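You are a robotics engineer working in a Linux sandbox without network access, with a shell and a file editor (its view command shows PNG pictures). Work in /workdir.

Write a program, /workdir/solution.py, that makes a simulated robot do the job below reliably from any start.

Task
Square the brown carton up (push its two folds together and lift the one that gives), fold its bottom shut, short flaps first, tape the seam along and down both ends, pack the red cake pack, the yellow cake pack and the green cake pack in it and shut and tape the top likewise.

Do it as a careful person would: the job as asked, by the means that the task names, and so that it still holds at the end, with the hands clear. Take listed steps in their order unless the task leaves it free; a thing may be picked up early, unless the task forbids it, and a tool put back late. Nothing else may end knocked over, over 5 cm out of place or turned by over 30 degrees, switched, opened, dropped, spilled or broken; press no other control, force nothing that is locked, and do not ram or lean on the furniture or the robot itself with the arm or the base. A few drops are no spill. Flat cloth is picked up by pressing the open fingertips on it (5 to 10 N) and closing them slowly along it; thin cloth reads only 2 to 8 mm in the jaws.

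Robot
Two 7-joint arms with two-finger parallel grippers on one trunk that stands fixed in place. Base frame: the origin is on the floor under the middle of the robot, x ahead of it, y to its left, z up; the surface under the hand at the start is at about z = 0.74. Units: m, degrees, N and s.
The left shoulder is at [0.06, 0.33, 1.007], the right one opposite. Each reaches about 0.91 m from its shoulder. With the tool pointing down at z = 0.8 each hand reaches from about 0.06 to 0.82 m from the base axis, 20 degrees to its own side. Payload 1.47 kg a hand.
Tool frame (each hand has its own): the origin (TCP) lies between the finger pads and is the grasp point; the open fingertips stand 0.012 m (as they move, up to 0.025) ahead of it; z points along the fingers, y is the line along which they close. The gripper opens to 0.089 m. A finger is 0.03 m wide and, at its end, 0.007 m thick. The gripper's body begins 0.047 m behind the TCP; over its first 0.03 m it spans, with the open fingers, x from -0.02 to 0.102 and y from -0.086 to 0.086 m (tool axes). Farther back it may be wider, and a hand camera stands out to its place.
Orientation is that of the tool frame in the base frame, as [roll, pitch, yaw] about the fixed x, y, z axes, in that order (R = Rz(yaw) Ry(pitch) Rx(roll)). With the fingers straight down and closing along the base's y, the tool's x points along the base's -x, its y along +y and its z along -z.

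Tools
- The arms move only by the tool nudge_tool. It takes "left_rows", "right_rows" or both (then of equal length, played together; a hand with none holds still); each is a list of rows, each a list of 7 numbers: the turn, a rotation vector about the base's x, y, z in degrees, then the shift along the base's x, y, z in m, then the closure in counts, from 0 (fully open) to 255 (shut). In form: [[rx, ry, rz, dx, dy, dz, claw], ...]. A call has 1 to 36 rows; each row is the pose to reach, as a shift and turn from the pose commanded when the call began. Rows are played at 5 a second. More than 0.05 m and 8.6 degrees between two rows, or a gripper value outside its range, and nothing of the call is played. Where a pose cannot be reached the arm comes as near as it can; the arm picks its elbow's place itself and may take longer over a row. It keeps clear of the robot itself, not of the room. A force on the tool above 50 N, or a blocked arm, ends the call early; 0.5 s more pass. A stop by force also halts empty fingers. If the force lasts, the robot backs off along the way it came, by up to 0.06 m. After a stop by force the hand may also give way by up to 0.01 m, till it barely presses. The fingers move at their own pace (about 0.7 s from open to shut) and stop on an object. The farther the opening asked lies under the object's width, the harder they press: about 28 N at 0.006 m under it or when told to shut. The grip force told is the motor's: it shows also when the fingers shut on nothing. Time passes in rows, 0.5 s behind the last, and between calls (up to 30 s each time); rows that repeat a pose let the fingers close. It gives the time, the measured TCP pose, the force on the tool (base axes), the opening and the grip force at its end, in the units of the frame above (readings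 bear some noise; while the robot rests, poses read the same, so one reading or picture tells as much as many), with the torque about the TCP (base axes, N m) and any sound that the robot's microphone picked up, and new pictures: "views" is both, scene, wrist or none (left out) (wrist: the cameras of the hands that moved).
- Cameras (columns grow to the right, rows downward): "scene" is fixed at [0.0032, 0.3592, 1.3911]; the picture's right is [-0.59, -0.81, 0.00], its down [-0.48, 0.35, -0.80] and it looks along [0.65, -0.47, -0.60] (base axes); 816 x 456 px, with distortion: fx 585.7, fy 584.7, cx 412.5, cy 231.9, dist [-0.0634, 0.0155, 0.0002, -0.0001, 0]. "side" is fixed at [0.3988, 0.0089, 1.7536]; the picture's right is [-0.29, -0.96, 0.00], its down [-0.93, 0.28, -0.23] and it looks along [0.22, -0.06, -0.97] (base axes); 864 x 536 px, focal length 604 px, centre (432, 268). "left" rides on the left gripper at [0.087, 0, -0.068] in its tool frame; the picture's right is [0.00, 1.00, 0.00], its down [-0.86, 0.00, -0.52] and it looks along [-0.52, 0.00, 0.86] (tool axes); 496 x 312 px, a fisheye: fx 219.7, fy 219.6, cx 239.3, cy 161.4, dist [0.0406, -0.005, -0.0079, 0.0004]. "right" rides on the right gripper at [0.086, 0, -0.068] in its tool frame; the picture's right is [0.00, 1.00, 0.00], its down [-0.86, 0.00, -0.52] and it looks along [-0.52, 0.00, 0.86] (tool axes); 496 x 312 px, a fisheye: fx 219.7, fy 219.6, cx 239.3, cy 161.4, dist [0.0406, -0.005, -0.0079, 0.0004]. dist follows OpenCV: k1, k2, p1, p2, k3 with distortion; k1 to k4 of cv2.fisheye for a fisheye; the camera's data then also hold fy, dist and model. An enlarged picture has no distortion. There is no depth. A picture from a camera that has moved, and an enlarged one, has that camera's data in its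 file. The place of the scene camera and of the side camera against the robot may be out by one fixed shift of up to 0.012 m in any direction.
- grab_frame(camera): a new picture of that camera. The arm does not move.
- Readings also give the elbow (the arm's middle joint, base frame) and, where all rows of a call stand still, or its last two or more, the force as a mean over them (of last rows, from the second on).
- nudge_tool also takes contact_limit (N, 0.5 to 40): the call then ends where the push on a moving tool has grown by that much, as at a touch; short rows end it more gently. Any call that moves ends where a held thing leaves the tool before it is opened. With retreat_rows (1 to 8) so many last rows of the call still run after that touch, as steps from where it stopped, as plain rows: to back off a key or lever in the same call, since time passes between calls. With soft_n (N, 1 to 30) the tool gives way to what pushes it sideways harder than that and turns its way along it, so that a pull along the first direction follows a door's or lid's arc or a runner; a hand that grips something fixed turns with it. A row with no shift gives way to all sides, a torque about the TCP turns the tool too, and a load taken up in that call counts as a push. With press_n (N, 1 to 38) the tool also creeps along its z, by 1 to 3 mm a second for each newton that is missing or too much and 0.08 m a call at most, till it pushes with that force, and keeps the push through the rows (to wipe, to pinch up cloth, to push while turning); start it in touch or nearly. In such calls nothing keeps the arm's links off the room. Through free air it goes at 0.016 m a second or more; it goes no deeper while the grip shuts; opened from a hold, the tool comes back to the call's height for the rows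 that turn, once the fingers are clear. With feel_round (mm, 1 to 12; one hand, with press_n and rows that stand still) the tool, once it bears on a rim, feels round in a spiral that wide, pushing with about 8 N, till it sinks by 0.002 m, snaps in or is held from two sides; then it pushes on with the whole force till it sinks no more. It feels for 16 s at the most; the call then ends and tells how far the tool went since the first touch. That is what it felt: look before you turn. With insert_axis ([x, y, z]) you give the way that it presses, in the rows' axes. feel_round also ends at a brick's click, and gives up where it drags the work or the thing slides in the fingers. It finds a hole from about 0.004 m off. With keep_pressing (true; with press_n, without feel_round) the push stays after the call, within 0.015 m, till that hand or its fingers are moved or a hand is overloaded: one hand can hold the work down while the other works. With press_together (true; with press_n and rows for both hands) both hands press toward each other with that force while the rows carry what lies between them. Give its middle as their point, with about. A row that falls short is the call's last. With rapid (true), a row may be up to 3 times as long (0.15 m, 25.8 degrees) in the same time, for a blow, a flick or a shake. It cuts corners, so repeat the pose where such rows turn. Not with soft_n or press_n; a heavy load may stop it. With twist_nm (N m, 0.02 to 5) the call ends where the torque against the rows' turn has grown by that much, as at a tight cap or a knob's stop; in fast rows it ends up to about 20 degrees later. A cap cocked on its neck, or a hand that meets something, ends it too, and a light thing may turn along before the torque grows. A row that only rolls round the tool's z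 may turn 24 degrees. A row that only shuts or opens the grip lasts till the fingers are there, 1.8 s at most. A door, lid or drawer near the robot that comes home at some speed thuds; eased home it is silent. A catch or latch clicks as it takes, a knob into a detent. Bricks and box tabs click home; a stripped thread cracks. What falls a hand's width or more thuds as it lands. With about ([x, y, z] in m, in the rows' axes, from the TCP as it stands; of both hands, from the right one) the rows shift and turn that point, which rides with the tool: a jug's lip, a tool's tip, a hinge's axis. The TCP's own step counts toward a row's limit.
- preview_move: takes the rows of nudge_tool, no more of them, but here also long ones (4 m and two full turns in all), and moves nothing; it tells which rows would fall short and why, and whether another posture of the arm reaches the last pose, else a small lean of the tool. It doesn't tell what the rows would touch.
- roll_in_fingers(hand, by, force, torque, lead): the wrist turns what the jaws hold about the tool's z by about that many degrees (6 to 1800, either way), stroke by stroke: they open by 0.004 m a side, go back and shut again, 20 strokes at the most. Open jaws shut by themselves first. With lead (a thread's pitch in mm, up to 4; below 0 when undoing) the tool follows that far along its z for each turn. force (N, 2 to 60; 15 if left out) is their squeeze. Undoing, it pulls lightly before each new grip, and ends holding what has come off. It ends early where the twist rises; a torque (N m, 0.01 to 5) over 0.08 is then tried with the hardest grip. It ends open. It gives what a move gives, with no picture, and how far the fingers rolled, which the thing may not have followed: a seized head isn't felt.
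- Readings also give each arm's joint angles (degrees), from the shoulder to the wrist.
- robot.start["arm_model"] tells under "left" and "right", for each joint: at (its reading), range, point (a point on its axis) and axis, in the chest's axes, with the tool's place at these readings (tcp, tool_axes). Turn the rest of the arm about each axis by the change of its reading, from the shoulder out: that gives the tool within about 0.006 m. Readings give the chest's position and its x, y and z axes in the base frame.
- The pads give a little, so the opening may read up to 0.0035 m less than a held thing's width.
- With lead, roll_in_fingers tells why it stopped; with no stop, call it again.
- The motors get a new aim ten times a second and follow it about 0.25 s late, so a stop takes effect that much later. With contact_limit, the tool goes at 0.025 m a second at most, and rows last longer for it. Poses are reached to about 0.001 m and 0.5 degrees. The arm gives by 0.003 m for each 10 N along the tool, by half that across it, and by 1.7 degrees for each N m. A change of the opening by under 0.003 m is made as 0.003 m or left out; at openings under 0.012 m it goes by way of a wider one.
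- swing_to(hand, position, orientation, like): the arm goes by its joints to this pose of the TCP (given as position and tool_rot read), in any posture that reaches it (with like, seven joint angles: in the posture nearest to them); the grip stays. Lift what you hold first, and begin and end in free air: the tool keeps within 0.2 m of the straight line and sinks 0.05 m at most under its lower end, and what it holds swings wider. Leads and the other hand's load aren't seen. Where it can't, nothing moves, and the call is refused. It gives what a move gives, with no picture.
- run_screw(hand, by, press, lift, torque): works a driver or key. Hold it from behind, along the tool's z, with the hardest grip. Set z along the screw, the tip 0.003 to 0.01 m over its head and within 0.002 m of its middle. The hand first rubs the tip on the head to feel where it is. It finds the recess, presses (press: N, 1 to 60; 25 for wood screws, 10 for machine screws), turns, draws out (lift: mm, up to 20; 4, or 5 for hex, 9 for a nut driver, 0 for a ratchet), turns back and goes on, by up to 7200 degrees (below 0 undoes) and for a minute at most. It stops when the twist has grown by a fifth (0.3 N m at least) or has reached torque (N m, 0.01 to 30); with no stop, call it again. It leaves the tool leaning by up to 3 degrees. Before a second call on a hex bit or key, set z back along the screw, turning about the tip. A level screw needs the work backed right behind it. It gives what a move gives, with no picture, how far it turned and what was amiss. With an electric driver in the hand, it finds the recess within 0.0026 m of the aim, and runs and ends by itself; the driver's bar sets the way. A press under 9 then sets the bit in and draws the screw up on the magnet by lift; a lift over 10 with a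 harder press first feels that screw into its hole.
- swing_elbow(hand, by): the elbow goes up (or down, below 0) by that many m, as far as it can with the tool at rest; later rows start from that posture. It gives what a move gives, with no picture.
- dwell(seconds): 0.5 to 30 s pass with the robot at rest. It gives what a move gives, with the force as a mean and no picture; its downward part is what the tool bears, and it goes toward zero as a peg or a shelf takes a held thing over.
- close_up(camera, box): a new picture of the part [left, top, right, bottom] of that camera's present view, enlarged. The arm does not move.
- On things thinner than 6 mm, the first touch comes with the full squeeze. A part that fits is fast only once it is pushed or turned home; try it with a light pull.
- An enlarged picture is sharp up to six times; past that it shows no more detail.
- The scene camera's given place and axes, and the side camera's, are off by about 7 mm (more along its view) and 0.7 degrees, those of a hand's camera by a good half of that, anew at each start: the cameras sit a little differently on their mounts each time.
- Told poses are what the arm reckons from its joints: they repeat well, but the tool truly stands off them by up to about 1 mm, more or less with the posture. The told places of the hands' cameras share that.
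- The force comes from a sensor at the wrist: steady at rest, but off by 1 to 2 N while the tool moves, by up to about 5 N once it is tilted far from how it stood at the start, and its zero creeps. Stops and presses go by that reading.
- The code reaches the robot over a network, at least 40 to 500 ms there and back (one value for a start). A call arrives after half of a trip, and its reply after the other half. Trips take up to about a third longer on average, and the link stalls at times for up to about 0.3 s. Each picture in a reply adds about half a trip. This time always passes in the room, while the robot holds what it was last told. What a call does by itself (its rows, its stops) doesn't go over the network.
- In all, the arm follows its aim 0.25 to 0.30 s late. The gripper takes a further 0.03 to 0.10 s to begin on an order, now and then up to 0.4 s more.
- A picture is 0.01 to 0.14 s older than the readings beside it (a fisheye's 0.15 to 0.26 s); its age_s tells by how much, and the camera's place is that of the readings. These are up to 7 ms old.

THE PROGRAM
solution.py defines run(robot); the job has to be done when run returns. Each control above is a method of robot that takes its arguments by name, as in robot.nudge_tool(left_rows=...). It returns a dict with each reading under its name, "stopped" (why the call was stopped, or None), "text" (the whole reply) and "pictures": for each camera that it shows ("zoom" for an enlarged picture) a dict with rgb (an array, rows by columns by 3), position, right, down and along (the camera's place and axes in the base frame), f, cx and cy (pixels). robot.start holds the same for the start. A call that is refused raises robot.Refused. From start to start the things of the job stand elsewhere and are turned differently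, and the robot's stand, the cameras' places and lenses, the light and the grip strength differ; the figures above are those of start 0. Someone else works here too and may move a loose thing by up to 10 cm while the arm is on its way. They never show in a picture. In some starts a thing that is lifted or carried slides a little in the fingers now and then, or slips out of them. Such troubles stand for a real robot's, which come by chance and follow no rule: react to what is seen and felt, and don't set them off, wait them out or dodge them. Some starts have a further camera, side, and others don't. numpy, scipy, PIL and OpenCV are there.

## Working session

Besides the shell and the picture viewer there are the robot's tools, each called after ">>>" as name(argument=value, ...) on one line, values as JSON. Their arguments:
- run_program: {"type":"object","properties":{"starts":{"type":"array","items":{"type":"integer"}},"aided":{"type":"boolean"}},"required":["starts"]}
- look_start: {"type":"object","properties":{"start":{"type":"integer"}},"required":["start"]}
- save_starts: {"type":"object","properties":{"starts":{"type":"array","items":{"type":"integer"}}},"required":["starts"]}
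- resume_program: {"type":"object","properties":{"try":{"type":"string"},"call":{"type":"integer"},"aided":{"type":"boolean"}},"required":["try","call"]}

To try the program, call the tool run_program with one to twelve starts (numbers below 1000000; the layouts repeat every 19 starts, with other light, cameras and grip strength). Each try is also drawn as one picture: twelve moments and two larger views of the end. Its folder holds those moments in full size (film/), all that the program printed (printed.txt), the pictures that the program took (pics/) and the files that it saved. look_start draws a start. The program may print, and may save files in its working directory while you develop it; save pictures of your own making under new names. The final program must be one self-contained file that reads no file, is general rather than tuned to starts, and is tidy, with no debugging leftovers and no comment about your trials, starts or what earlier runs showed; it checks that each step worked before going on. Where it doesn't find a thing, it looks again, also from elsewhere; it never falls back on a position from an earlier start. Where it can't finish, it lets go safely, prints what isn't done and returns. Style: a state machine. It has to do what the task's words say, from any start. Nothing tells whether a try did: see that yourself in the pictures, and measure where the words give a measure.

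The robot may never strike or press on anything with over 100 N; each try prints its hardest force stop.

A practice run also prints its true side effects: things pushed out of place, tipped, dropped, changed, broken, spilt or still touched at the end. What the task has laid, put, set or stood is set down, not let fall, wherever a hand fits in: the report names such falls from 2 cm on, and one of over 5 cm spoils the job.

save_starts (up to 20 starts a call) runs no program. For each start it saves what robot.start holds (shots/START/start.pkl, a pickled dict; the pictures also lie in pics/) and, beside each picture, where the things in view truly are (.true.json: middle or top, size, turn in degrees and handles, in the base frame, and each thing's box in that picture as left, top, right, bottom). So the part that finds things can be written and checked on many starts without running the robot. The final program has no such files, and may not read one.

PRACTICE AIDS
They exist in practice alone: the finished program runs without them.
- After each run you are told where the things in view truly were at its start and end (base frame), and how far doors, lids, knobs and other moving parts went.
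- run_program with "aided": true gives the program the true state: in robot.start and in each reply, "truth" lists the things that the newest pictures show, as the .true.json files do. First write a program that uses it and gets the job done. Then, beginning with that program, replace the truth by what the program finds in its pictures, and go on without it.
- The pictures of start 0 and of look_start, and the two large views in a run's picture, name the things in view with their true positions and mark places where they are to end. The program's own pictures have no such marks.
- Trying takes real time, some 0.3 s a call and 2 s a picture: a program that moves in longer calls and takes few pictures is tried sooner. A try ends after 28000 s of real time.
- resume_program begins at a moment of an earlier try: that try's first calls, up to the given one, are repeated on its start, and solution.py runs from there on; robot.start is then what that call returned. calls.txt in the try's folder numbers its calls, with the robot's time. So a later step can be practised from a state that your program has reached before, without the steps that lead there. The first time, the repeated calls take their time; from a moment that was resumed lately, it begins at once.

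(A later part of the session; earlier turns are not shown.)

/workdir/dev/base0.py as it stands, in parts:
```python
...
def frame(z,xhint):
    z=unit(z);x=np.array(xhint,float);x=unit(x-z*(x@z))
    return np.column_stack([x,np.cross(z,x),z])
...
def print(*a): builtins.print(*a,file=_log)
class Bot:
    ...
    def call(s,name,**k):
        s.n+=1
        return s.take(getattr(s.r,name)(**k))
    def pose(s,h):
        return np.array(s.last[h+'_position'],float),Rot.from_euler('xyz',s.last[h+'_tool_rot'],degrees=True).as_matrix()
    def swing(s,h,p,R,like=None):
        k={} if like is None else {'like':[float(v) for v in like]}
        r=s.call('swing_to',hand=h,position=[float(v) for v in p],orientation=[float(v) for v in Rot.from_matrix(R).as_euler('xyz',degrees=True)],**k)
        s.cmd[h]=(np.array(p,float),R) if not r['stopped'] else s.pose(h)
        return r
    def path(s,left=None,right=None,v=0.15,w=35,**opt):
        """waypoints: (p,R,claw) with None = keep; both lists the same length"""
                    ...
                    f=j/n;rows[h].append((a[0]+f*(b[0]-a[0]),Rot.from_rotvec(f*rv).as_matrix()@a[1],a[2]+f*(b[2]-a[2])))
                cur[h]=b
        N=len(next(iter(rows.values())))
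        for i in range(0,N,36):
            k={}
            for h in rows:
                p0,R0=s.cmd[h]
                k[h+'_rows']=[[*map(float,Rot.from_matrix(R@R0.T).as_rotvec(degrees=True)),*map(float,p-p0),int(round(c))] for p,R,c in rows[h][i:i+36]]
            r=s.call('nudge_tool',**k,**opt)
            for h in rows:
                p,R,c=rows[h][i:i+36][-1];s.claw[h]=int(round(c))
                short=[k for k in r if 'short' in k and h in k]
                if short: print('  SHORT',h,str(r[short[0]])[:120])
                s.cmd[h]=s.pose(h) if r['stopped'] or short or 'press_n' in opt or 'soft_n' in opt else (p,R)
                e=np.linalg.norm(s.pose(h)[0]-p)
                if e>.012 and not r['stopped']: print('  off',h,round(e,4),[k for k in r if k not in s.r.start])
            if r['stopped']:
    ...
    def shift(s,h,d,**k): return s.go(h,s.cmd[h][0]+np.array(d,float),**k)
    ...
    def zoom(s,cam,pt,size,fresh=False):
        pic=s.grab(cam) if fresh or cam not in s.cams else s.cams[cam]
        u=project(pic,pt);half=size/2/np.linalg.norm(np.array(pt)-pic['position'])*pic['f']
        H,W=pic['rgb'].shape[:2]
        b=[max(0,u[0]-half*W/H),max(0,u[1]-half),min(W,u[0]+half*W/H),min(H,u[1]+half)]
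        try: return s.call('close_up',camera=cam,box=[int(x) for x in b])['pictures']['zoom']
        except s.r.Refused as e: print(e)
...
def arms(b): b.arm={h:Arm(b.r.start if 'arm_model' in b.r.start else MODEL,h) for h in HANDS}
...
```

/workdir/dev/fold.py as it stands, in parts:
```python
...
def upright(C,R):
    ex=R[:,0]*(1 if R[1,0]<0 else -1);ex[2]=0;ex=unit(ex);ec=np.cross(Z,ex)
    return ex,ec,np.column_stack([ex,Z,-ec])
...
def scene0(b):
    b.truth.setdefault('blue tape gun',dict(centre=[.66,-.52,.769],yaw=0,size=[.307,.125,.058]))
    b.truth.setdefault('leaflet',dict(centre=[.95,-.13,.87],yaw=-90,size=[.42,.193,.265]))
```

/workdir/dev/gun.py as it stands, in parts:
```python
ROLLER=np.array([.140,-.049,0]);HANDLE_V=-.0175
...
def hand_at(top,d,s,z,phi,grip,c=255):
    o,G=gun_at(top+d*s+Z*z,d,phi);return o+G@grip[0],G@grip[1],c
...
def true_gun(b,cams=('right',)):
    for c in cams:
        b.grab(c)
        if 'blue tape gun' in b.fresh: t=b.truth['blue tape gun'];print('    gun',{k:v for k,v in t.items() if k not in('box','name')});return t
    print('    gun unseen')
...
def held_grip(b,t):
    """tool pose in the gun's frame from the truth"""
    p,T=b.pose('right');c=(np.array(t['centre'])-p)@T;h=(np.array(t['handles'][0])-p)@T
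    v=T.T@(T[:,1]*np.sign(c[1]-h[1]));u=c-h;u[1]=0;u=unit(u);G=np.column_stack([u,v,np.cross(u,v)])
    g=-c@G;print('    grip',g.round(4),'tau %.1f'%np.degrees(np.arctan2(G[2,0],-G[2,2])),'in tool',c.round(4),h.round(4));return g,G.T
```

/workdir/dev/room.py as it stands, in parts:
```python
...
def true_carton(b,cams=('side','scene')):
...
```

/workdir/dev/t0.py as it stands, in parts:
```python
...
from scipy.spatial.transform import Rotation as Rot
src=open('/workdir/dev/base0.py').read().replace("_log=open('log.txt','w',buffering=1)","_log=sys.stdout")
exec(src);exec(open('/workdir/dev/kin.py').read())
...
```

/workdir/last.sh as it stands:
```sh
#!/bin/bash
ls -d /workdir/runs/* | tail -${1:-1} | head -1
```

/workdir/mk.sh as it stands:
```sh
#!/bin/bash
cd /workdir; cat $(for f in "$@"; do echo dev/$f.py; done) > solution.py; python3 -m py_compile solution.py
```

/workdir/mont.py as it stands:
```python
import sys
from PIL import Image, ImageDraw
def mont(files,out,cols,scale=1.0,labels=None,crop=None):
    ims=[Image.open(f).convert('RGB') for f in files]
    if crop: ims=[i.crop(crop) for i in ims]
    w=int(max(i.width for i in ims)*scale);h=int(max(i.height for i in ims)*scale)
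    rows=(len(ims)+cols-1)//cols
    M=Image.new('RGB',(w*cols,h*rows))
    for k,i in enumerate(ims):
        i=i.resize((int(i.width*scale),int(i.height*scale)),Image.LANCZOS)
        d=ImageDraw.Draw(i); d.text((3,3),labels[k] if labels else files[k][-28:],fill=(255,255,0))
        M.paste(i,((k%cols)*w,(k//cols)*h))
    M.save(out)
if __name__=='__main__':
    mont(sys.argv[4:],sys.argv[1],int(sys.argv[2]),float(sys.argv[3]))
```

>>> resume_program(try="026_start0", call=151, aided=true)

```text
start 0: the program ran to its end; ended at 308 s after 24 calls; force stops 0; side effects: order back bottom is still touched; order front bottom is still touched; order gun is still touched; picture: runs/027_start0/film.png
truly, at the start (base frame, m): brown carton middle [0.583, -0.168, 0.742], turned -117.0 degrees; red cake pack middle [0.583, 0.136, 0.759], turned -107.0 degrees; brown carton inside top [0.547, -0.15, 0.823], turned -117.0 degrees; yellow cake pack middle [0.624, 0.28, 0.759], turned -2.0 degrees; green cake pack middle [0.728, 0.133, 0.759], turned 178.0 degrees; brown carton back bottom flap middle [0.433, -0.271, 0.751], turned to 0.0 degrees (shut 90.0, open 0.0); brown carton right bottom flap middle [0.425, -0.295, 0.745], turned to -0.0 degrees (shut 90.0, open 0.0); brown carton front bottom flap middle [0.506, -0.128, 0.742], turned to 0.0 degrees (shut 90.0, open 0.0); brown carton back wall middle [0.51, -0.31, 0.751], turned to 178.0 degrees (shut 90.0, open 0.0); brown carton left bottom flap middle [0.521, -0.108, 0.748], turned to 0.0 degrees (shut 90.0, open 0.0); brown carton left wall middle [0.594, -0.145, 0.748], turned to 2.0 degrees (shut 90.0, open 0.0); brown carton back top flap middle [0.587, -0.349, 0.751], turned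 to 0.0 degrees (shut 90.0, open 0.0); brown carton front top flap middle [0.66, -0.207, 0.742], turned to 0.0 degrees (shut 90.0, open 0.0); brown carton left top flap middle [0.668, -0.183, 0.748], turned to 0.0 degrees (shut 90.0, open 0.0)
truly, at the end (base frame, m): brown carton middle [0.423, -0.159, 0.866], turned -84.0 degrees; red cake pack middle [0.583, 0.136, 0.759], turned -107.0 degrees; brown carton inside top [0.504, -0.15, 0.906], turned -84.0 degrees; yellow cake pack middle [0.624, 0.28, 0.759], turned -2.0 degrees; green cake pack middle [0.728, 0.133, 0.759], turned 178.0 degrees; brown carton left bottom flap middle [0.497, -0.084, 0.908], turned to 89.7 degrees (shut 90.0, open 0.0); brown carton left wall middle [0.493, -0.043, 0.866], turned to 90.0 degrees (shut 90.0, open 0.0); brown carton back bottom flap middle [0.545, -0.145, 0.912], turned to 89.8 degrees (shut 90.0, open 0.0); brown carton front bottom flap middle [0.464, -0.154, 0.912], turned to 90.0 degrees (shut 90.0, open 0.0); blue tape gun middle [0.525, -0.344, 1.004], turned 98.0 degrees; brown carton back wall middle [0.586, -0.14, 0.866], turned to 90.0 degrees (shut 90.0, open 0.0); brown carton right bottom flap middle [0.512, -0.215, 0.908], turned to 89.7 degrees (shut 90.0, open 0.0); brown carton left top flap middle [0.493, -0.043, 0.784], turned to -0.0 degrees (shut 90.0, open 0.0); brown carton front top flap middle [0.423, -0.159, 0.78], turned to -0.4 degrees (shut 90.0, open 0.0); brown carton right wall middle [0.516, -0.256, 0.866], turned to 90.0 degrees (shut 90.0, open 0.0); brown carton right top flap middle [0.516, -0.256, 0.784], turned to 0.0 degrees (shut 90.0, open 0.0)
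truly, parts that move: brown carton back bottom flap turns from 90 (shut) to 0 (open) degrees: 0 at the start, 0 to 89.8 on the way, 89.8 at the end; brown carton right bottom flap turns from 90 (shut) to 0 (open) degrees: -0 at the start, -0 to 89.7 on the way, 89.7 at the end; brown carton front bottom flap turns from 90 (shut) to 0 (open) degrees: 0 at the start, 0 to 90 on the way, 90 at the end; brown carton back wall turns from 90 (shut) to 0 (open) degrees: 178 at the start, 90 to 178 on the way, 90 at the end; brown carton left bottom flap turns from 90 (shut) to 0 (open) degrees: 0 at the start, 0 to 89.7 on the way, 89.7 at the end; brown carton left wall turns from 90 (shut) to 0 (open) degrees: 2 at the start, 2 to 90 on the way, 90 at the end; brown carton back top flap turns from 90 (shut) to 0 (open) degrees: 0 at the start, 0 to 1.9 on the way, 1.9 at the end; brown carton front top flap turns from 90 (shut) to 0 (open) degrees: 0 at the start, -0.4 to 0.2 on the way, -0.4 at the end
```

```bash
cd /workdir; R=$(./last.sh); cat $R/log.txt; tail -3 $R/calls.txt; python3 mont.py v/a.png 2 0.8 $(ls $R/pics/*zoom.png | tail -3) $(ls $R/pics/*scene.png | tail -1)
```

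```text
    true C [ 0.5034 -0.1496  0.8662] yaw -83.7 top [-0. -0. -1.] tilt 0.0 th 90.0 bbf=50.8 fbf=51.9 lbf=87.2 rbf=87.3
    gun {'centre': [0.686, -0.489, 0.989], 'size': [0.307, 0.125, 0.058], 'yaw': 0.0, 'tilt': 0, 'foot_top_z': [0.959, 1.019], 'handles': [[0.593, -0.506, 0.99]]}
    grip [-0.0745 -0.0184  0.0002] tau 48.5 in tool [ 0.0492 -0.0184  0.0559] [-0.0124 -0.0013 -0.0137]
  choose right (0,) score 1.52 clear/joint/reach/err [7.76 1.34 1.56 1.  ] [  81.  -70.  -47.  122.  -66.   74. -145.] [ 107.   23.  -55.   94.  -33.   65. -130.]
  refused 0 [  81.  -70.  -47.  122.  -66.   74. -145.] it found no way there; nothing moved
  refused 1 [ 28. -28. -28. 115. -91.  22. -24.] it found no way there; nothing moved
  refused 2 [   2.   -7.  -19.  112. -104.   -4.   37.] it found no way there; nothing moved
    q [45.1, -23.1, 13.3, 136.2, -39.5, 44.2, -88.1] [78.8, -67.8, -47.0, 122.8, -64.2, 70.8, -146.0]
    gun {'centre': [0.53, -0.377, 1.101], 'size': [0.307, 0.125, 0.058], 'yaw': 86.0, 'tilt': 91, 'foot_top_z': [0.942, 1.259], 'handles': [[0.527, -0.368, 1.195]]}
    grip [-0.0748 -0.017  -0.    ] tau 49.1 in tool [ 0.049  -0.017   0.0566] [-0.0118  0.0007 -0.0136]
[11]  t=297.1 L [0.3645,-0.0158,1.0624] F[0.7,-0.5,-0.3] w0.0 g22.4 R [0.5273,-0.367,1.177] F[-0.7,0.3,-3.4] w0.0221 g28.0 
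[0.01, 0.01, -0.06]
  choose left (35, -1) score 1.57 clear/joint/reach/err [6.29 1.79 4.25 1.  ] [ 30.   6.   6. 110.  36.  45. -70.] [ 30.  13.   8. 116.  44.  34. -80.]
[14] held t=303.8 L [0.4962,-0.0729,0.9387] F[0.3,0.0,9.7] w0.0576 g1.5 R [0.5275,-0.3668,1.1771] F[-0.9,0.3,-3.5] w0.0221 g27.7 
    true C [ 0.5045 -0.1494  0.8661] yaw -83.6 top [-0.  0. -1.] tilt 0.1 th 90.0 bbf=89.7 btf=1.9 fbf=90.0 lbf=89.7 rbf=89.7
[17]  t=307.3 L [0.4961,-0.0724,0.9392] F[0.0,0.4,10.3] w0.0547 g1.5 R [0.524,-0.3344,1.0797] F[-0.7,0.6,-3.8] w0.0221 g28.1 
    gun {'centre': [0.525, -0.344, 1.004], 'size': [0.307, 0.125, 0.058], 'yaw': 98.0, 'tilt': 90, 'foot_top_z': [0.846, 1.162], 'handles': [[0.524, -0.335, 1.099]]}
    grip [-0.0746 -0.0162 -0.0001] tau 49.0 in tool [ 0.0489 -0.0162  0.0563] [-0.0126  0.0011 -0.0146]
    q [30.9, 12.1, 6.5, 116.1, 45.0, 34.2, -80.8] [76.6, -70.8, -55.1, 137.0, -73.5, 62.1, -137.8]
170 308.0 s close_up
171 308.2 s grab_frame
172 308.3 s close_up
```

View /workdir/v/a.png

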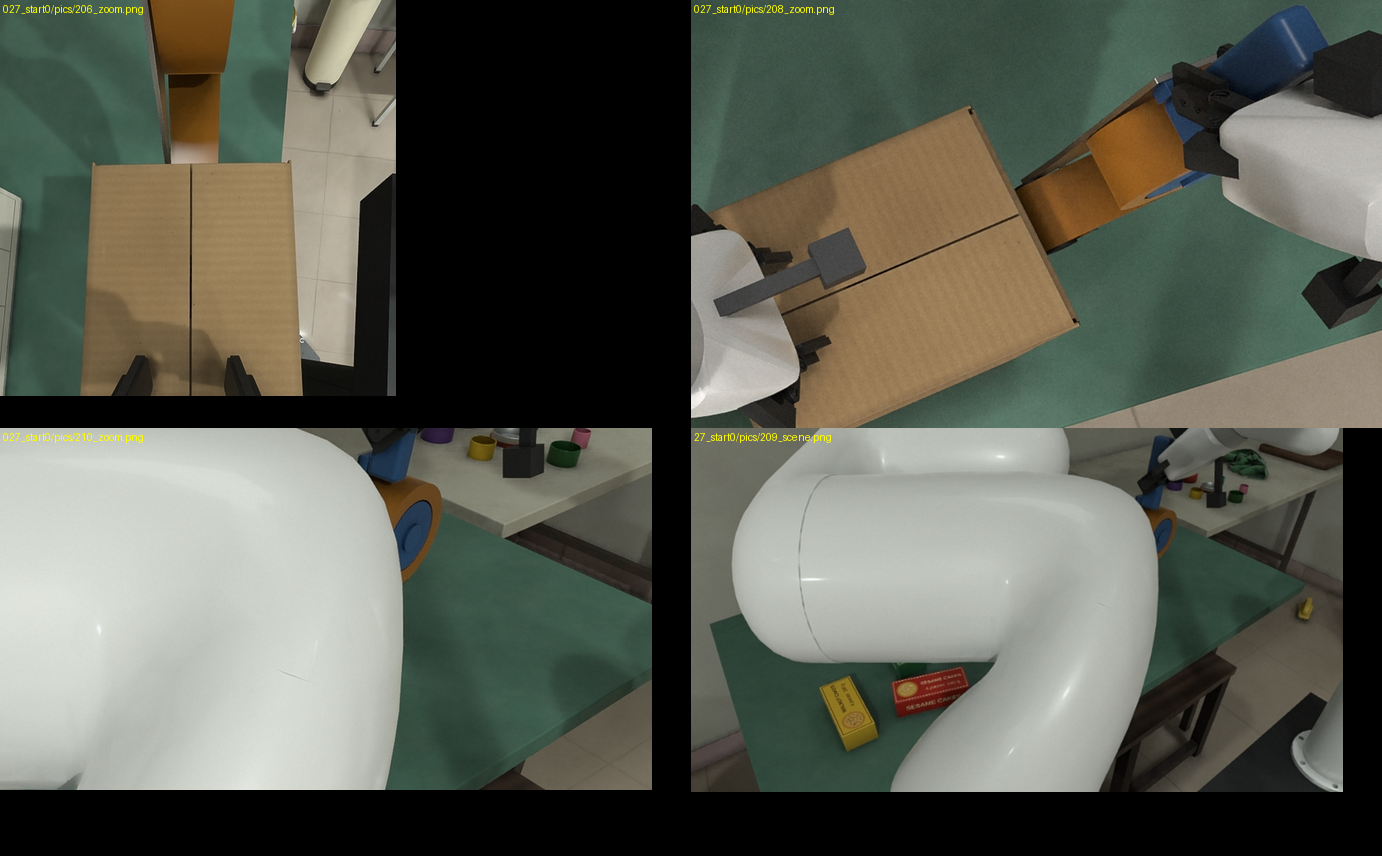

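```bash
cd /workdir; cat > dev/e19.py <<'E'
def run(robot):
    b=Bot(robot);arms(b);scene0(b);b.claw={'left':95,'right':255}
    b.cmd['left']=(b.cmd['left'][0]-Z*.004,b.cmd['left'][1])
    C,R=true_carton(b,('side',));ex,ec,U=upright(C,R);top=C+Z*.0472;d=-ex
    grip=held_grip(b,true_gun(b));w=np.cross(Z,d)
    def rep(tag,look=False):
        r=b.last;p,T=b.pose('right');G=T@grip[1].T;ro=p+G@(ROLLER-grip[0])-top;F=np.array(r['right_force'])-F0;Fl=np.array(r['left_force'])
        print(f"[{b.n}] {tag} roller s,w,z",(1000*np.array([ro@d,ro@w,ro[2]])).round(1),'F',np.array([F@d,F@w,F[2]]).round(1),'L',np.array([Fl@d,Fl@w,Fl[2]]).round(1),'w',r['right_width'],r['right_finger_force'],r.get('sound') or '',r['stopped'] or '')
        if look: true_carton(b,('side',));b.zoom('side',top+ro,.16);b.zoom('left',top+ro,.15,True)
    b.call('dwell',seconds=.5);F0=np.array(b.last['right_force']);rep('start')
    def mv(*W,v=.03): b.path(right=[hand_at(top,d,*x,grip) for x in W],v=v,w=20)
    for s in (-.124,-.120,-.117,-.114): mv((s,-.045,95));rep(s)
    rep('pressed',True)
    for z in (-.035,-.02,-.005): mv((-.115,z,95));rep(z)
    rep('up',True)
    mv((-.115,0,93),(-.113,.005,92),(-.108,.008,90));rep('corner')
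    mv((-.095,.008,88));rep('');mv((-.07,.008,82));rep('',True);mv((-.05,.008,78));rep('',True)
    held_grip(b,true_gun(b));print(b.last['text'])
E
./mk.sh base0 kin room fold gun e19
```

```text
(no output)
```

>>> resume_program(try="027_start0", call=172, aided=true)

```text
start 0: the program ran to its end; ended at 327 s after 31 calls; force stops 0; side effects: order back bottom is still touched; order front bottom is still touched; order gun is still touched; picture: runs/028_start0/film.png
truly, at the start (base frame, m): brown carton middle [0.583, -0.168, 0.742], turned -117.0 degrees; red cake pack middle [0.583, 0.136, 0.759], turned -107.0 degrees; brown carton inside top [0.547, -0.15, 0.823], turned -117.0 degrees; yellow cake pack middle [0.624, 0.28, 0.759], turned -2.0 degrees; green cake pack middle [0.728, 0.133, 0.759], turned 178.0 degrees; brown carton back bottom flap middle [0.433, -0.271, 0.751], turned to 0.0 degrees (shut 90.0, open 0.0); brown carton right bottom flap middle [0.425, -0.295, 0.745], turned to -0.0 degrees (shut 90.0, open 0.0); brown carton front bottom flap middle [0.506, -0.128, 0.742], turned to 0.0 degrees (shut 90.0, open 0.0); brown carton back wall middle [0.51, -0.31, 0.751], turned to 178.0 degrees (shut 90.0, open 0.0); brown carton left bottom flap middle [0.521, -0.108, 0.748], turned to 0.0 degrees (shut 90.0, open 0.0); brown carton left wall middle [0.594, -0.145, 0.748], turned to 2.0 degrees (shut 90.0, open 0.0); brown carton back top flap middle [0.587, -0.349, 0.751], turned to 0.0 degrees (shut 90.0, open 0.0); brown carton front top flap middle [0.66, -0.207, 0.742], turned to 0.0 degrees (shut 90.0, open 0.0); brown carton left top flap middle [0.668, -0.183, 0.748], turned to 0.0 degrees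 (shut 90.0, open 0.0)
truly, at the end (base frame, m): brown carton middle [0.423, -0.158, 0.866], turned -84.0 degrees; red cake pack middle [0.583, 0.136, 0.759], turned -107.0 degrees; brown carton inside top [0.504, -0.149, 0.906], turned -84.0 degrees; yellow cake pack middle [0.624, 0.28, 0.759], turned -2.0 degrees; green cake pack middle [0.728, 0.133, 0.759], turned 178.0 degrees; brown carton left bottom flap middle [0.497, -0.083, 0.908], turned to 90.0 degrees (shut 90.0, open 0.0); brown carton left wall middle [0.493, -0.043, 0.866], turned to 90.0 degrees (shut 90.0, open 0.0); brown carton back bottom flap middle [0.545, -0.144, 0.912], turned to 90.3 degrees (shut 90.0, open 0.0); brown carton front bottom flap middle [0.464, -0.154, 0.912], turned to 90.3 degrees (shut 90.0, open 0.0); blue tape gun middle [0.511, -0.216, 1.074], turned -83.0 degrees; brown carton back wall middle [0.586, -0.14, 0.866], turned to 90.0 degrees (shut 90.0, open 0.0); brown carton right bottom flap middle [0.512, -0.215, 0.908], turned to 90.0 degrees (shut 90.0, open 0.0); brown carton left top flap middle [0.493, -0.043, 0.784], turned to -0.0 degrees (shut 90.0, open 0.0); brown carton front top flap middle [0.423, -0.158, 0.78], turned to -0.4 degrees (shut 90.0, open 0.0); brown carton right wall middle [0.516, -0.255, 0.866], turned to 90.0 degrees (shut 90.0, open 0.0); leaflet middle [0.931, -0.12, 0.873], turned -84.0 degrees
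truly, parts that move: brown carton back bottom flap turns from 90 (shut) to 0 (open) degrees: 0 at the start, 0 to 90.3 on the way, 90.3 at the end; brown carton right bottom flap turns from 90 (shut) to 0 (open) degrees: -0 at the start, -0 to 90 on the way, 90 at the end; brown carton front bottom flap turns from 90 (shut) to 0 (open) degrees: 0 at the start, 0 to 90.3 on the way, 90.3 at the end; brown carton back wall turns from 90 (shut) to 0 (open) degrees: 178 at the start, 90 to 178 on the way, 90 at the end; brown carton left bottom flap turns from 90 (shut) to 0 (open) degrees: 0 at the start, 0 to 90 on the way, 90 at the end; brown carton left wall turns from 90 (shut) to 0 (open) degrees: 2 at the start, 2 to 90 on the way, 90 at the end; brown carton back top flap turns from 90 (shut) to 0 (open) degrees: 0 at the start, 0 to 1.9 on the way, 1.9 at the end; brown carton front top flap turns from 90 (shut) to 0 (open) degrees: 0 at the start, -0.4 to 0.2 on the way, -0.4 at the end
```

```bash
cd /workdir; R=$(./last.sh); cat $R/log.txt | cut -c1-900; tail -2 $R/calls.txt; python3 mont.py v/a.png 4 0.55 $(ls $R/pics/*zoom.png | tail -8)
```

```text
    true C [ 0.5044 -0.1494  0.8662] yaw -83.6 top [ 0.  0. -1.] tilt 0.1 th 90.0 bbf=90.0 btf=1.9 fbf=90.0 lbf=89.7 rbf=89.7
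    gun {'centre': [0.526, -0.345, 1.004], 'size': [0.307, 0.125, 0.058], 'yaw': 99.0, 'tilt': 90, 'foot_top_z': [0.845, 1.162], 'handles': [[0.525, -0.335, 1.098]]}
    grip [-0.0742 -0.0168  0.0005] tau 49.0 in tool [ 0.0483 -0.0168  0.0563] [-0.0126  0.0011 -0.0137]
[3] start roller s,w,z [-136.1    0.4  -44.7] F [0. 0. 0.] L [ 1.2 -0.2  9.9] w 0.0221 28.0  
[4] -0.124 roller s,w,z [-123.3    0.9  -44.5] F [ 0.4  0.1 -0.3] L [ 1.  -0.1  9.7] w 0.0221 27.6  
[5] -0.12 roller s,w,z [-121.6    0.3  -44.9] F [-1.4 -0.1 -0.1] L [ 1.5 -0.1 10.1] w 0.0221 28.0  
[6] -0.117 roller s,w,z [-121.2    0.6  -45.3] F [-3.   0.3  0.2] L [ 1.4 -0.2 10.2] w 0.0221 27.1  
[7] -0.114 roller s,w,z [-120.2    0.5  -45.4] F [-4.1  0.1  0.4] L [ 1.3 -0.3 10.1] w 0.0221 28.4  
[7] pressed roller s,w,z [-120.2    0.5  -45.4] F [-4.1  0.1  0.4] L [ 1.3 -0.3 10.1] w 0.0221 28.4  
    true C [ 0.5044 -0.1495  0.8662] yaw -83.7 top [ 0. -0. -1.] tilt 0.0 th 90.0 bbf=90.0 fbf=90.0 lbf=89.7 rbf=89.7
[12] -0.035 roller s,w,z [-120.2    0.9  -36.1] F [-3.8  0.1 -0.4] L [ 1.3 -0.3  9.8] w 0.0221 28.3  
[13] -0.02 roller s,w,z [-120.1    1.4  -21. ] F [-3.6  0.2 -0.5] L [ 1.4 -0.3 10.1] w 0.0221 28.2  
[14] -0.005 roller s,w,z [-120.2    1.1   -6.1] F [-3.5 -0.  -0.2] L [ 1.4 -0.3  9.8] w 0.0221 27.9  
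[14] up roller s,w,z [-120.2    1.1   -6.1] F [-3.5 -0.  -0.2] L [ 1.4 -0.3  9.8] w 0.0221 27.9  
    true C [ 0.5044 -0.1495  0.8662] yaw -83.7 top [ 0. -0. -1.] tilt 0.0 th 90.0 bbf=90.0 fbf=90.0 lbf=89.7 rbf=89.7
[19] corner roller s,w,z [-111.4    0.9    9. ] F [-2.7 -0.1  2.5] L [ 0.9 -0.3  9.5] w 0.0221 28.0  
[20]  roller s,w,z [-107.9    0.8    9.9] F [-7.4  0.2  4.5] L [ 1.8 -0.1 10.1] w 0.0228 27.9  
[21]  roller s,w,z [-67.7  -0.3  13.8] F [-0.5  0.3  8.7] L [ 0.9 -0.7  9.4] w 0.0221 28.0  
    true C [ 0.5045 -0.149   0.8663] yaw -83.7 top [-0. -0. -1.] tilt 0.0 th 90.0 bbf=90.3 fbf=90.3 lbf=90.0 rbf=90.0
[26]  roller s,w,z [-48.2  -0.4  14.2] F [-0.9  0.7  9.7] L [ 1.  -0.8  9.2] w 0.0221 27.8  
    true C [ 0.5045 -0.149   0.8663] yaw -83.7 top [-0. -0. -1.] tilt 0.0 th 90.0 bbf=90.3 fbf=90.3 lbf=90.0 rbf=90.0
    gun {'centre': [0.511, -0.216, 1.074], 'size': [0.307, 0.125, 0.058], 'yaw': -83.0, 'tilt': 90, 'foot_top_z': [0.911, 1.237], 'handles': [[0.507, -0.181, 1.162]]}
    grip [-0.0747 -0.0162  0.0005] tau 48.6 in tool [ 0.0491 -0.0162  0.0563] [-0.0127  0.0003 -0.0137]
time_s: 326.2
left_position: [0.4968, -0.072, 0.9388]
left_tool_rot: [-179.7, -35.4, -83.7]
left_force: [0.7, 1.1, 9.2]
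left_torque: [0.11, 0.22, -0.14]
left_width: 0.0552
left_finger_force: 2.1
left_joint angles: [31.6, 12.2, 5.8, 115.9, 44.8, 34.4, -80.4]
left_elbow: [0.1538, 0.266, 1.2819]
right_position: [0.507, -0.1851, 1.1438]
right_tool_rot: [-164.4, 40.3, -163.1]
right_force: [-1.4, -0.7, 6.2]
right_torque: [-0.18, -0.06, -0.05]
right_width: 0.0221
right_finger_force: 27.8
right_joint angles: [89.8, -43.3, -42.6, 126.2, -67.5, 71.1, -127.1]
right_elbow: [0.095, -0.503, 1.247]
right joints allow a turn about the tool's z of: [320.0, -50.0]
chest position: [-0.0001, -0.0001, 1.0069]
chest axes: [[1.0, 0.0, 0.0003], [0.0, 1.0, -0.0001], [-0.0003, 0.0001, 1.0]]
heard: rip
202 326.8 s close_up
203 327.0 s grab_frame
```

View /workdir/v/a.png

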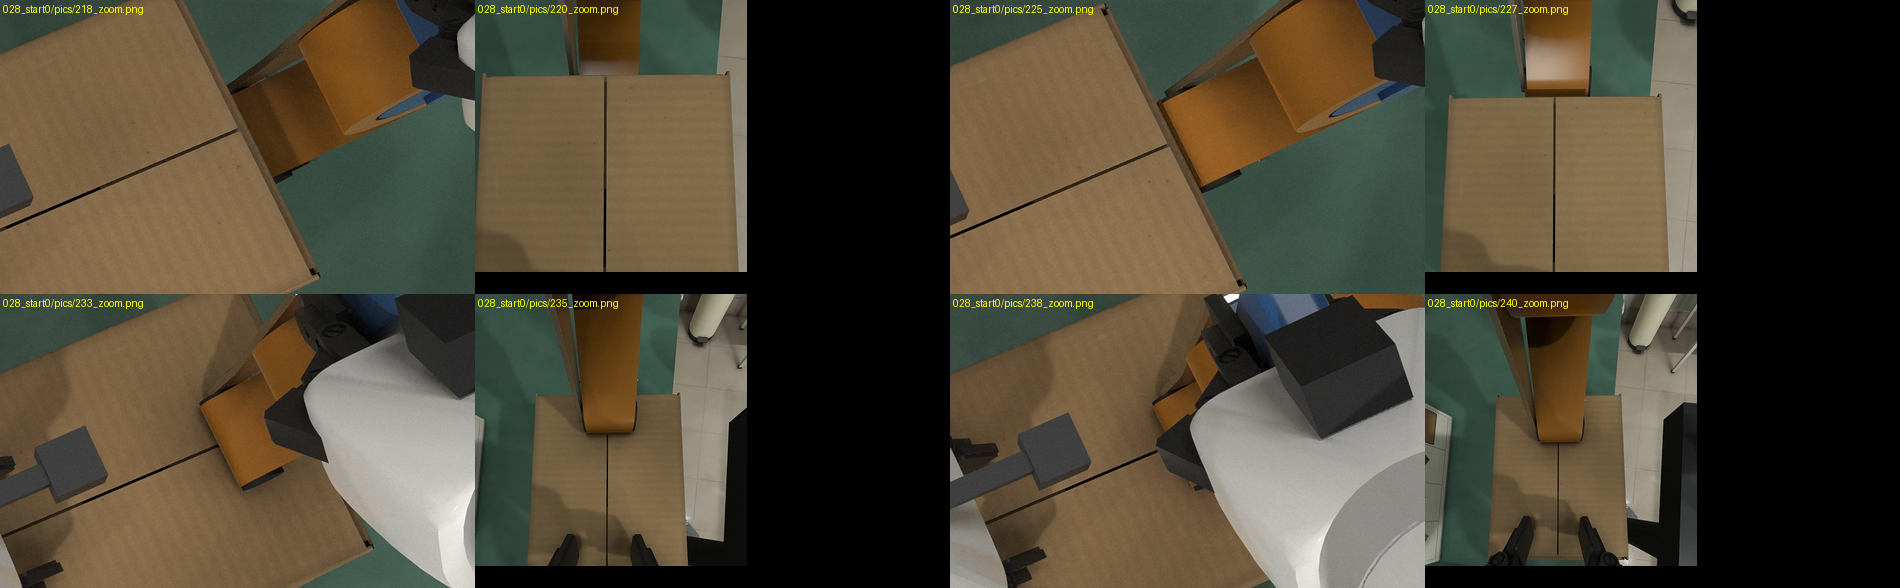

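```bash
cd /workdir
python3 - <<'E'
s=open('dev/base0.py').read().replace("r.get('sound')","r.get('heard')");open('dev/base0.py','w').write(s)
E
cat >> dev/gun.py <<'E'
class Taper:
    def __init__(s,b,top,d,grip):
        s.b,s.top,s.d,s.grip=b,top,d,grip;s.w=np.cross(Z,d);s.F0=np.array([-.8,.4,-3.5])
    def rep(s,tag='',look=()):
        b,d,w=s.b,s.d,s.w
        r=b.last;p,T=b.pose('right');G=T@s.grip[1].T;ro=p+G@(ROLLER-s.grip[0])-s.top;F=np.array(r['right_force'])-s.F0;Fl=np.array(r['left_force'])
        print(f"[{b.n}] {tag} roller",(1000*np.array([ro@d,ro@w,ro[2]])).round(1),'F',np.array([F@d,F@w,F[2]]).round(1),'L',np.array([Fl@d,Fl@w,Fl[2]]).round(1),'w',r['right_width'],r.get('heard') or '',r['stopped'] or '')
        for c in look:
            if c=='true': true_carton(b,('side',))
            else: b.zoom(c,s.top+ro,.2,True)
    def mv(s,*W,v=.03,look=()):
        s.b.path(right=[hand_at(s.top,s.d,*x,s.grip) for x in W],v=v,w=20);s.rep(W[-1],look)
E
cat > dev/e20.py <<'E'
def run(robot):
    b=Bot(robot);arms(b);scene0(b);b.claw={'left':95,'right':255}
    C,R=true_carton(b,('side',));ex,ec,U=upright(C,R);top=C+Z*.0472;d=-ex
    grip=held_grip(b,true_gun(b));t=Taper(b,top,d,grip)
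    b.cmd['right']=hand_at(top,d,-.05,.008,78,grip)[:2]
    b.shift('left',Z*.03+d*.02,v=.05);t.rep('left off',('true','left'))
    b.swing('left',[.42,.42,1.05],frame(-Z,X));t.rep('left away',('true',))
    t.mv((0,.010,65));t.mv((.05,.010,52));t.mv((.09,.010,42),look=('true','scene'))
    t.mv((.105,.011,40));t.mv((.113,.010,40));t.mv((.119,.003,40),look=('true',));t.mv((.120,-.01,40),look=('true','scene'))
    t.mv((.120,-.025,40));t.mv((.120,-.05,40),look=('true','scene'))
    for phi in (50,56,62,68,75): t.mv((.121,-.05,phi),look=('true',))
    t.rep('',('scene','side'))
    t.mv((.15,-.05,75),look=('true','scene'))
E
./mk.sh base0 kin room fold gun e20
```

```text
(no output)
```

>>> resume_program(try="028_start0", call=203, aided=true)

```text
start 0: the program ran to its end; ended at 364 s after 45 calls; force stops 0; side effects: order gun is still touched; picture: runs/029_start0/film.png
truly, at the start (base frame, m): brown carton middle [0.583, -0.168, 0.742], turned -117.0 degrees; red cake pack middle [0.583, 0.136, 0.759], turned -107.0 degrees; brown carton inside top [0.547, -0.15, 0.823], turned -117.0 degrees; yellow cake pack middle [0.624, 0.28, 0.759], turned -2.0 degrees; green cake pack middle [0.728, 0.133, 0.759], turned 178.0 degrees; brown carton back bottom flap middle [0.433, -0.271, 0.751], turned to 0.0 degrees (shut 90.0, open 0.0); brown carton right bottom flap middle [0.425, -0.295, 0.745], turned to -0.0 degrees (shut 90.0, open 0.0); brown carton front bottom flap middle [0.506, -0.128, 0.742], turned to 0.0 degrees (shut 90.0, open 0.0); brown carton back wall middle [0.51, -0.31, 0.751], turned to 178.0 degrees (shut 90.0, open 0.0); brown carton left bottom flap middle [0.521, -0.108, 0.748], turned to 0.0 degrees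 (shut 90.0, open 0.0); brown carton left wall middle [0.594, -0.145, 0.748], turned to 2.0 degrees (shut 90.0, open 0.0); brown carton back top flap middle [0.587, -0.349, 0.751], turned to 0.0 degrees (shut 90.0, open 0.0); brown carton front top flap middle [0.66, -0.207, 0.742], turned to 0.0 degrees (shut 90.0, open 0.0); brown carton left top flap middle [0.668, -0.183, 0.748], turned to 0.0 degrees (shut 90.0, open 0.0)
truly, at the end (base frame, m): brown carton middle [0.425, -0.18, 0.866], turned -83.0 degrees; red cake pack middle [0.583, 0.136, 0.759], turned -107.0 degrees; brown carton inside top [0.506, -0.171, 0.906], turned -83.0 degrees; yellow cake pack middle [0.624, 0.28, 0.759], turned -2.0 degrees; green cake pack middle [0.728, 0.133, 0.759], turned 178.0 degrees; blue tape gun middle [0.488, -0.011, 1.011], turned -83.0 degrees; brown carton left bottom flap middle [0.498, -0.105, 0.908], turned to 90.0 degrees (shut 90.0, open 0.0); brown carton left wall middle [0.494, -0.064, 0.866], turned to 90.0 degrees (shut 90.0, open 0.0); brown carton back bottom flap middle [0.547, -0.165, 0.912], turned to 90.3 degrees (shut 90.0, open 0.0); brown carton front bottom flap middle [0.465, -0.175, 0.912], turned to 90.3 degrees (shut 90.0, open 0.0); brown carton back wall middle [0.587, -0.161, 0.866], turned to 90.0 degrees (shut 90.0, open 0.0); brown carton left top flap middle [0.494, -0.064, 0.784], turned to -0.0 degrees (shut 90.0, open 0.0); brown carton right bottom flap middle [0.514, -0.236, 0.908], turned to 90.0 degrees (shut 90.0, open 0.0); brown carton front top flap middle [0.425, -0.18, 0.78], turned to 0.3 degrees (shut 90.0, open 0.0); brown carton right wall middle [0.519, -0.277, 0.866], turned to 90.0 degrees (shut 90.0, open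 0.0)
truly, parts that move: brown carton back bottom flap turns from 90 (shut) to 0 (open) degrees: 0 at the start, 0 to 90.3 on the way, 90.3 at the end; brown carton right bottom flap turns from 90 (shut) to 0 (open) degrees: -0 at the start, -0 to 90 on the way, 90 at the end; brown carton front bottom flap turns from 90 (shut) to 0 (open) degrees: 0 at the start, 0 to 90.3 on the way, 90.3 at the end; brown carton back wall turns from 90 (shut) to 0 (open) degrees: 178 at the start, 90 to 178 on the way, 90 at the end; brown carton left bottom flap turns from 90 (shut) to 0 (open) degrees: 0 at the start, 0 to 90 on the way, 90 at the end; brown carton left wall turns from 90 (shut) to 0 (open) degrees: 2 at the start, 2 to 90 on the way, 90 at the end; brown carton back top flap turns from 90 (shut) to 0 (open) degrees: 0 at the start, 0 to 0 on the way, 0 at the end; brown carton front top flap turns from 90 (shut) to 0 (open) degrees: 0 at the start, -0.4 to 0.3 on the way, 0.3 at the end
```

```bash
cd /workdir; R=$(./last.sh); cat $R/log.txt | cut -c1-200; tail -2 $R/calls.txt; python3 mont.py v/a.png 4 0.55 $(ls $R/pics/*zoom.png | tail -8)
```

```text
    true C [ 0.5045 -0.149   0.8662] yaw -83.7 top [-0.  0. -1.] tilt 0.0 th 90.0 bbf=90.3 fbf=90.3 lbf=90.0 rbf=90.0
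    gun {'centre': [0.511, -0.216, 1.074], 'size': [0.307, 0.125, 0.058], 'yaw': -83.0, 'tilt': 90, 'foot_top_z': [0.911, 1.237], 'handles': [[0.507, -0.181, 1.162]]}
    grip [-0.0746 -0.0161  0.0005] tau 48.6 in tool [ 0.049  -0.0161  0.0563] [-0.0127  0.0002 -0.0138]
[3] left off roller [-47.5   1.   13.5] F [-0.9  0.8  9.9] L [-0.7 -0.7 -0.3] w 0.0221  
    true C [ 0.504  -0.149   0.8662] yaw -83.6 top [-0.  0. -1.] tilt 0.0 th 90.0 bbf=90.3 fbf=90.3 lbf=90.0 rbf=90.0
[7] left away roller [-46.9   1.   13.4] F [-0.9  0.6  9.9] L [-0.4 -1.3 -0.3] w 0.0221  
    true C [ 0.504  -0.149   0.8662] yaw -83.6 top [-0.  0. -1.] tilt 0.0 th 90.0 bbf=90.3 fbf=90.3 lbf=90.0 rbf=90.0
[9] (0, 0.01, 65) roller [ 2.8  1.9 13.5] F [-0.3  0.5  7.6] L [-0.8 -0.7 -0.4] w 0.0221 rip, rip, rip 
[10] (0.05, 0.01, 52) roller [50.6  2.  12.5] F [-0.1  0.9  6.5] L [-0.5 -0.9 -0.3] w 0.0221 rip, rip 
[11] (0.09, 0.01, 42) roller [89.2  2.4 12. ] F [-0.2  1.4  4.5] L [-0.6 -0.8 -0.5] w 0.0221 rip, rip, rip 
    true C [ 0.5034 -0.1491  0.8662] yaw -83.7 top [-0.  0. -1.] tilt 0.1 th 90.0 bbf=90.3 fbf=90.3 lbf=90.0 rbf=90.0
[15] (0.105, 0.011, 40) roller [104.4   2.7  11.9] F [0.1 0.8 4.4] L [-0.5 -0.8 -0.3] w 0.0221  
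[16] (0.113, 0.01, 40) roller [116.2   2.3   7.4] F [-0.2  0.9  0.1] L [-0.4 -1.  -0.2] w 0.0221  
[17] (0.119, 0.003, 40) roller [119.4   1.8   2.4] F [-0.1  0.9 -0.1] L [-0.4 -1.1 -0.1] w 0.0221  
    true C [ 0.5034 -0.1491  0.8662] yaw -83.7 top [-0.  0. -1.] tilt 0.1 th 90.0 bbf=90.3 fbf=90.3 lbf=90.0 rbf=90.0
[19] (0.12, -0.01, 40) roller [120.7   1.5 -10.7] F [ 0.4  0.9 -0.1] L [-0.6 -1.1  0. ] w 0.0221  
    true C [ 0.5036 -0.1495  0.8662] yaw -83.5 top [-0.  0. -1.] tilt 0.1 th 90.0 bbf=90.3 fbf=90.3 lbf=90.0 rbf=90.0
[23] (0.12, -0.025, 40) roller [120.2   2.1 -25.3] F [0.2 0.8 0.1] L [-0.5 -0.9 -0.2] w 0.0221  
[24] (0.12, -0.05, 40) roller [120.4   2.5 -50.5] F [-0.1  0.8 -0.1] L [-0.2 -1.  -0.1] w 0.0221  
    true C [ 0.5036 -0.1504  0.8662] yaw -83.5 top [-0.  0. -1.] tilt 0.1 th 90.0 bbf=90.3 fbf=90.3 lbf=90.0 rbf=90.0
[28] (0.121, -0.05, 50) roller [121.7   3.3 -50.7] F [-0.   0.6 -0.2] L [-0.5 -1.2 -0.5] w 0.0221  
    true C [ 0.5036 -0.1504  0.8662] yaw -83.5 top [-0.  0. -1.] tilt 0.1 th 90.0 bbf=90.3 fbf=90.3 lbf=90.0 rbf=90.0
[30] (0.121, -0.05, 56) roller [121.8   3.4 -50.4] F [0.6 0.4 0.1] L [-0.6 -1.1 -0.4] w 0.0221  
    true C [ 0.5039 -0.1515  0.8662] yaw -83.5 top [ 0.  0. -1.] tilt 0.0 th 90.0 bbf=90.3 fbf=90.3 lbf=90.0 rbf=90.0
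[32] (0.121, -0.05, 62) roller [121.6   2.6 -50.1] F [0.6 0.7 0.4] L [-0.6 -1.2 -0.4] w 0.0221  
    true C [ 0.5041 -0.1545  0.8662] yaw -83.5 top [-0.  0. -1.] tilt 0.1 th 90.0 bbf=90.3 fbf=90.3 lbf=90.0 rbf=90.0
[34] (0.121, -0.05, 68) roller [121.9   2.3 -50.8] F [ 0.2  0.5 -0.1] L [-0.6 -1.3 -0.4] w 0.0221  
    true C [ 0.5051 -0.162   0.8662] yaw -83.5 top [-0.  0. -1.] tilt 0.1 th 90.0 bbf=90.3 fbf=90.3 lbf=90.0 rbf=90.0
[36] (0.121, -0.05, 75) roller [122.6   1.6 -50.9] F [0.8 0.3 0.3] L [-0.6 -0.9 -0.5] w 0.0221  
    true C [ 0.5061 -0.1703  0.8662] yaw -83.3 top [ 0.  0. -1.] tilt 0.0 th 90.0 bbf=90.3 fbf=90.3 lbf=90.0 rbf=90.0
[37]  roller [122.6   1.6 -50.9] F [0.8 0.3 0.3] L [-0.6 -0.9 -0.5] w 0.0221  
[42] (0.15, -0.05, 75) roller [150.9   1.5 -50.3] F [ 0.1  0.1 -0.1] L [-0.2 -1.3 -0.4] w 0.0221  
    true C [ 0.5061 -0.1703  0.8662] yaw -83.3 top [ 0.  0. -1.] tilt 0.0 th 90.0 bbf=90.3 fbf=90.3 lbf=90.0 rbf=90.0
247 364.2 s grab_frame
248 364.3 s close_up
```

View /workdir/v/a.png

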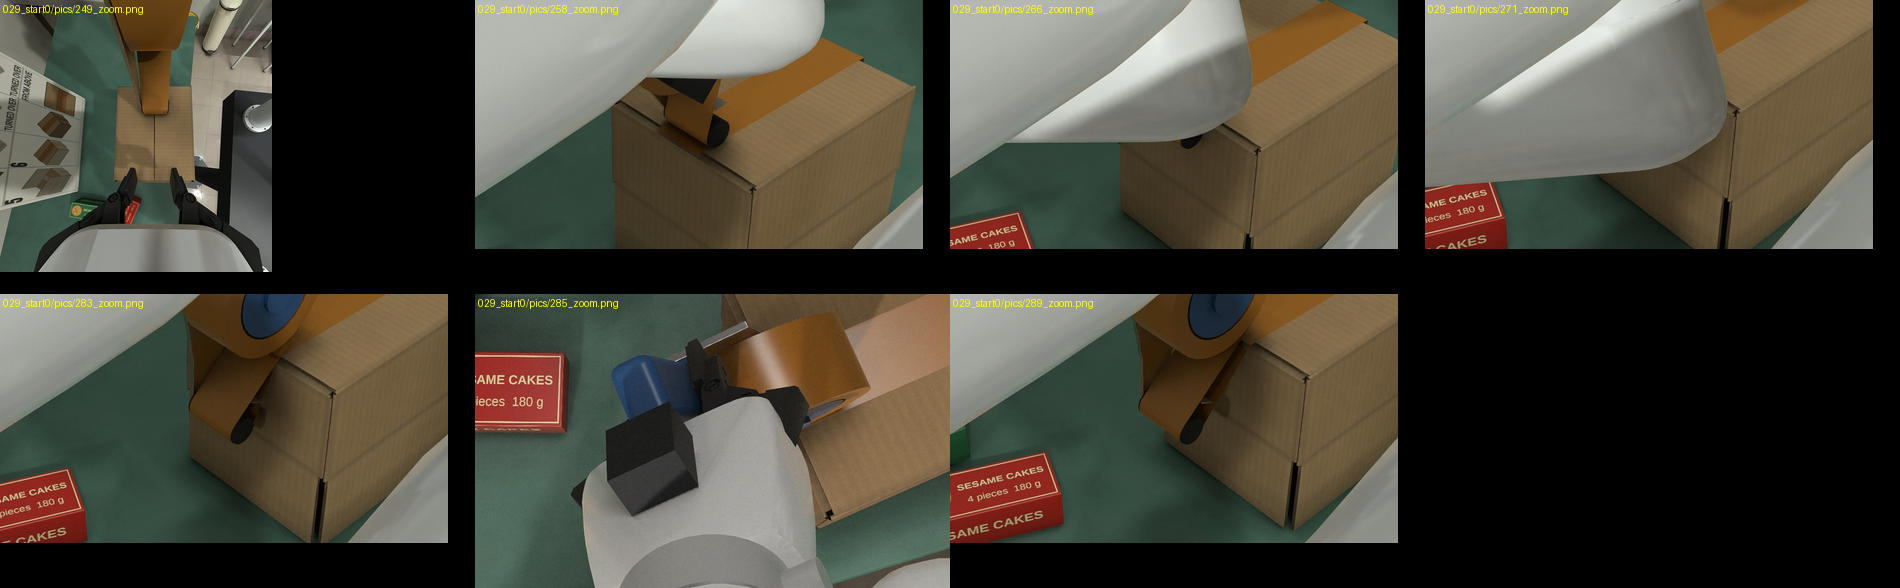

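```bash
cd /workdir; R=$(./last.sh); python3 mont.py v/a.png 2 1.0 $R/pics/258_zoom.png $R/pics/289_zoom.png; grep -n "" $R/calls.txt | sed -n '204,248p' | awk '{printf "%s ", $0}' | sed 's/ s / /g;s/grab_frame/g/g;s/close_up/z/g;s/nudge_tool/N/g' | sed 's/[0-9]*://g'
```

```text
204 327.2 g 205 327.3 g 206 328.8 N 207 328.9 g 208 329.1 g 209 329.2 z 210 331.3 swing_to 211 331.4 g 212 335.6 N 213 339.6 N 214 343.1 N 215 343.2 g 216 343.4 g 217 343.5 z 218 345.0 N 219 346.1 N 220 347.1 N 221 347.3 g 222 348.6 N 223 348.7 g 224 348.9 g 225 349.0 z 226 350.3 N 227 352.0 N 228 352.1 g 229 352.3 g 230 352.4 z 231 354.5 N 232 354.6 g 233 356.2 N 234 356.4 g 235 358.0 N 236 358.1 g 237 359.6 N 238 359.7 g 239 361.4 N 240 361.5 g 241 361.7 g 242 361.9 z 243 362.0 g 244 362.2 z 245 363.9 N 246 364.0 g 247 364.2 g 248 364.3 z 
```

View /workdir/v/a.png

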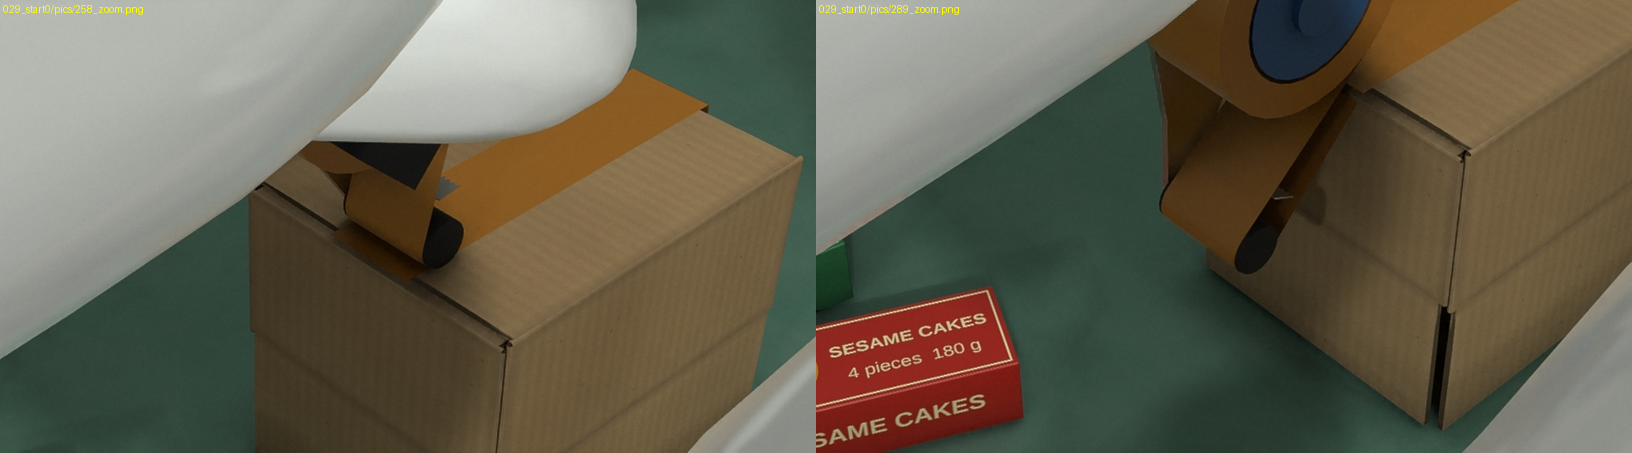

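```bash
cd /workdir
cat > dev/e21.py <<'E'
def run(robot):
    b=Bot(robot);arms(b);scene0(b);b.claw={'left':95,'right':255}
    C,R=true_carton(b,('side',));ex,ec,U=upright(C,R);top=C+Z*.0472;d=-ex
    grip=held_grip(b,true_gun(b));t=Taper(b,top,d,grip)
    b.cmd['right']=hand_at(top,d,-.05,.008,78,grip)[:2]
    t.mv((-.02,.010,100));t.mv((0,.011,120));t.mv((0,.011,130),look=('left',))
    for phi in (135,139,143,147,151): t.mv((0,.011,phi),look=('left',) if phi in(143,151) else ())
    t.mv((.02,.011,151),look=('left',))
    t.mv((.0,.06,130),look=('left','side'))
E
./mk.sh base0 kin room fold gun e21
```

```text
(no output)
```

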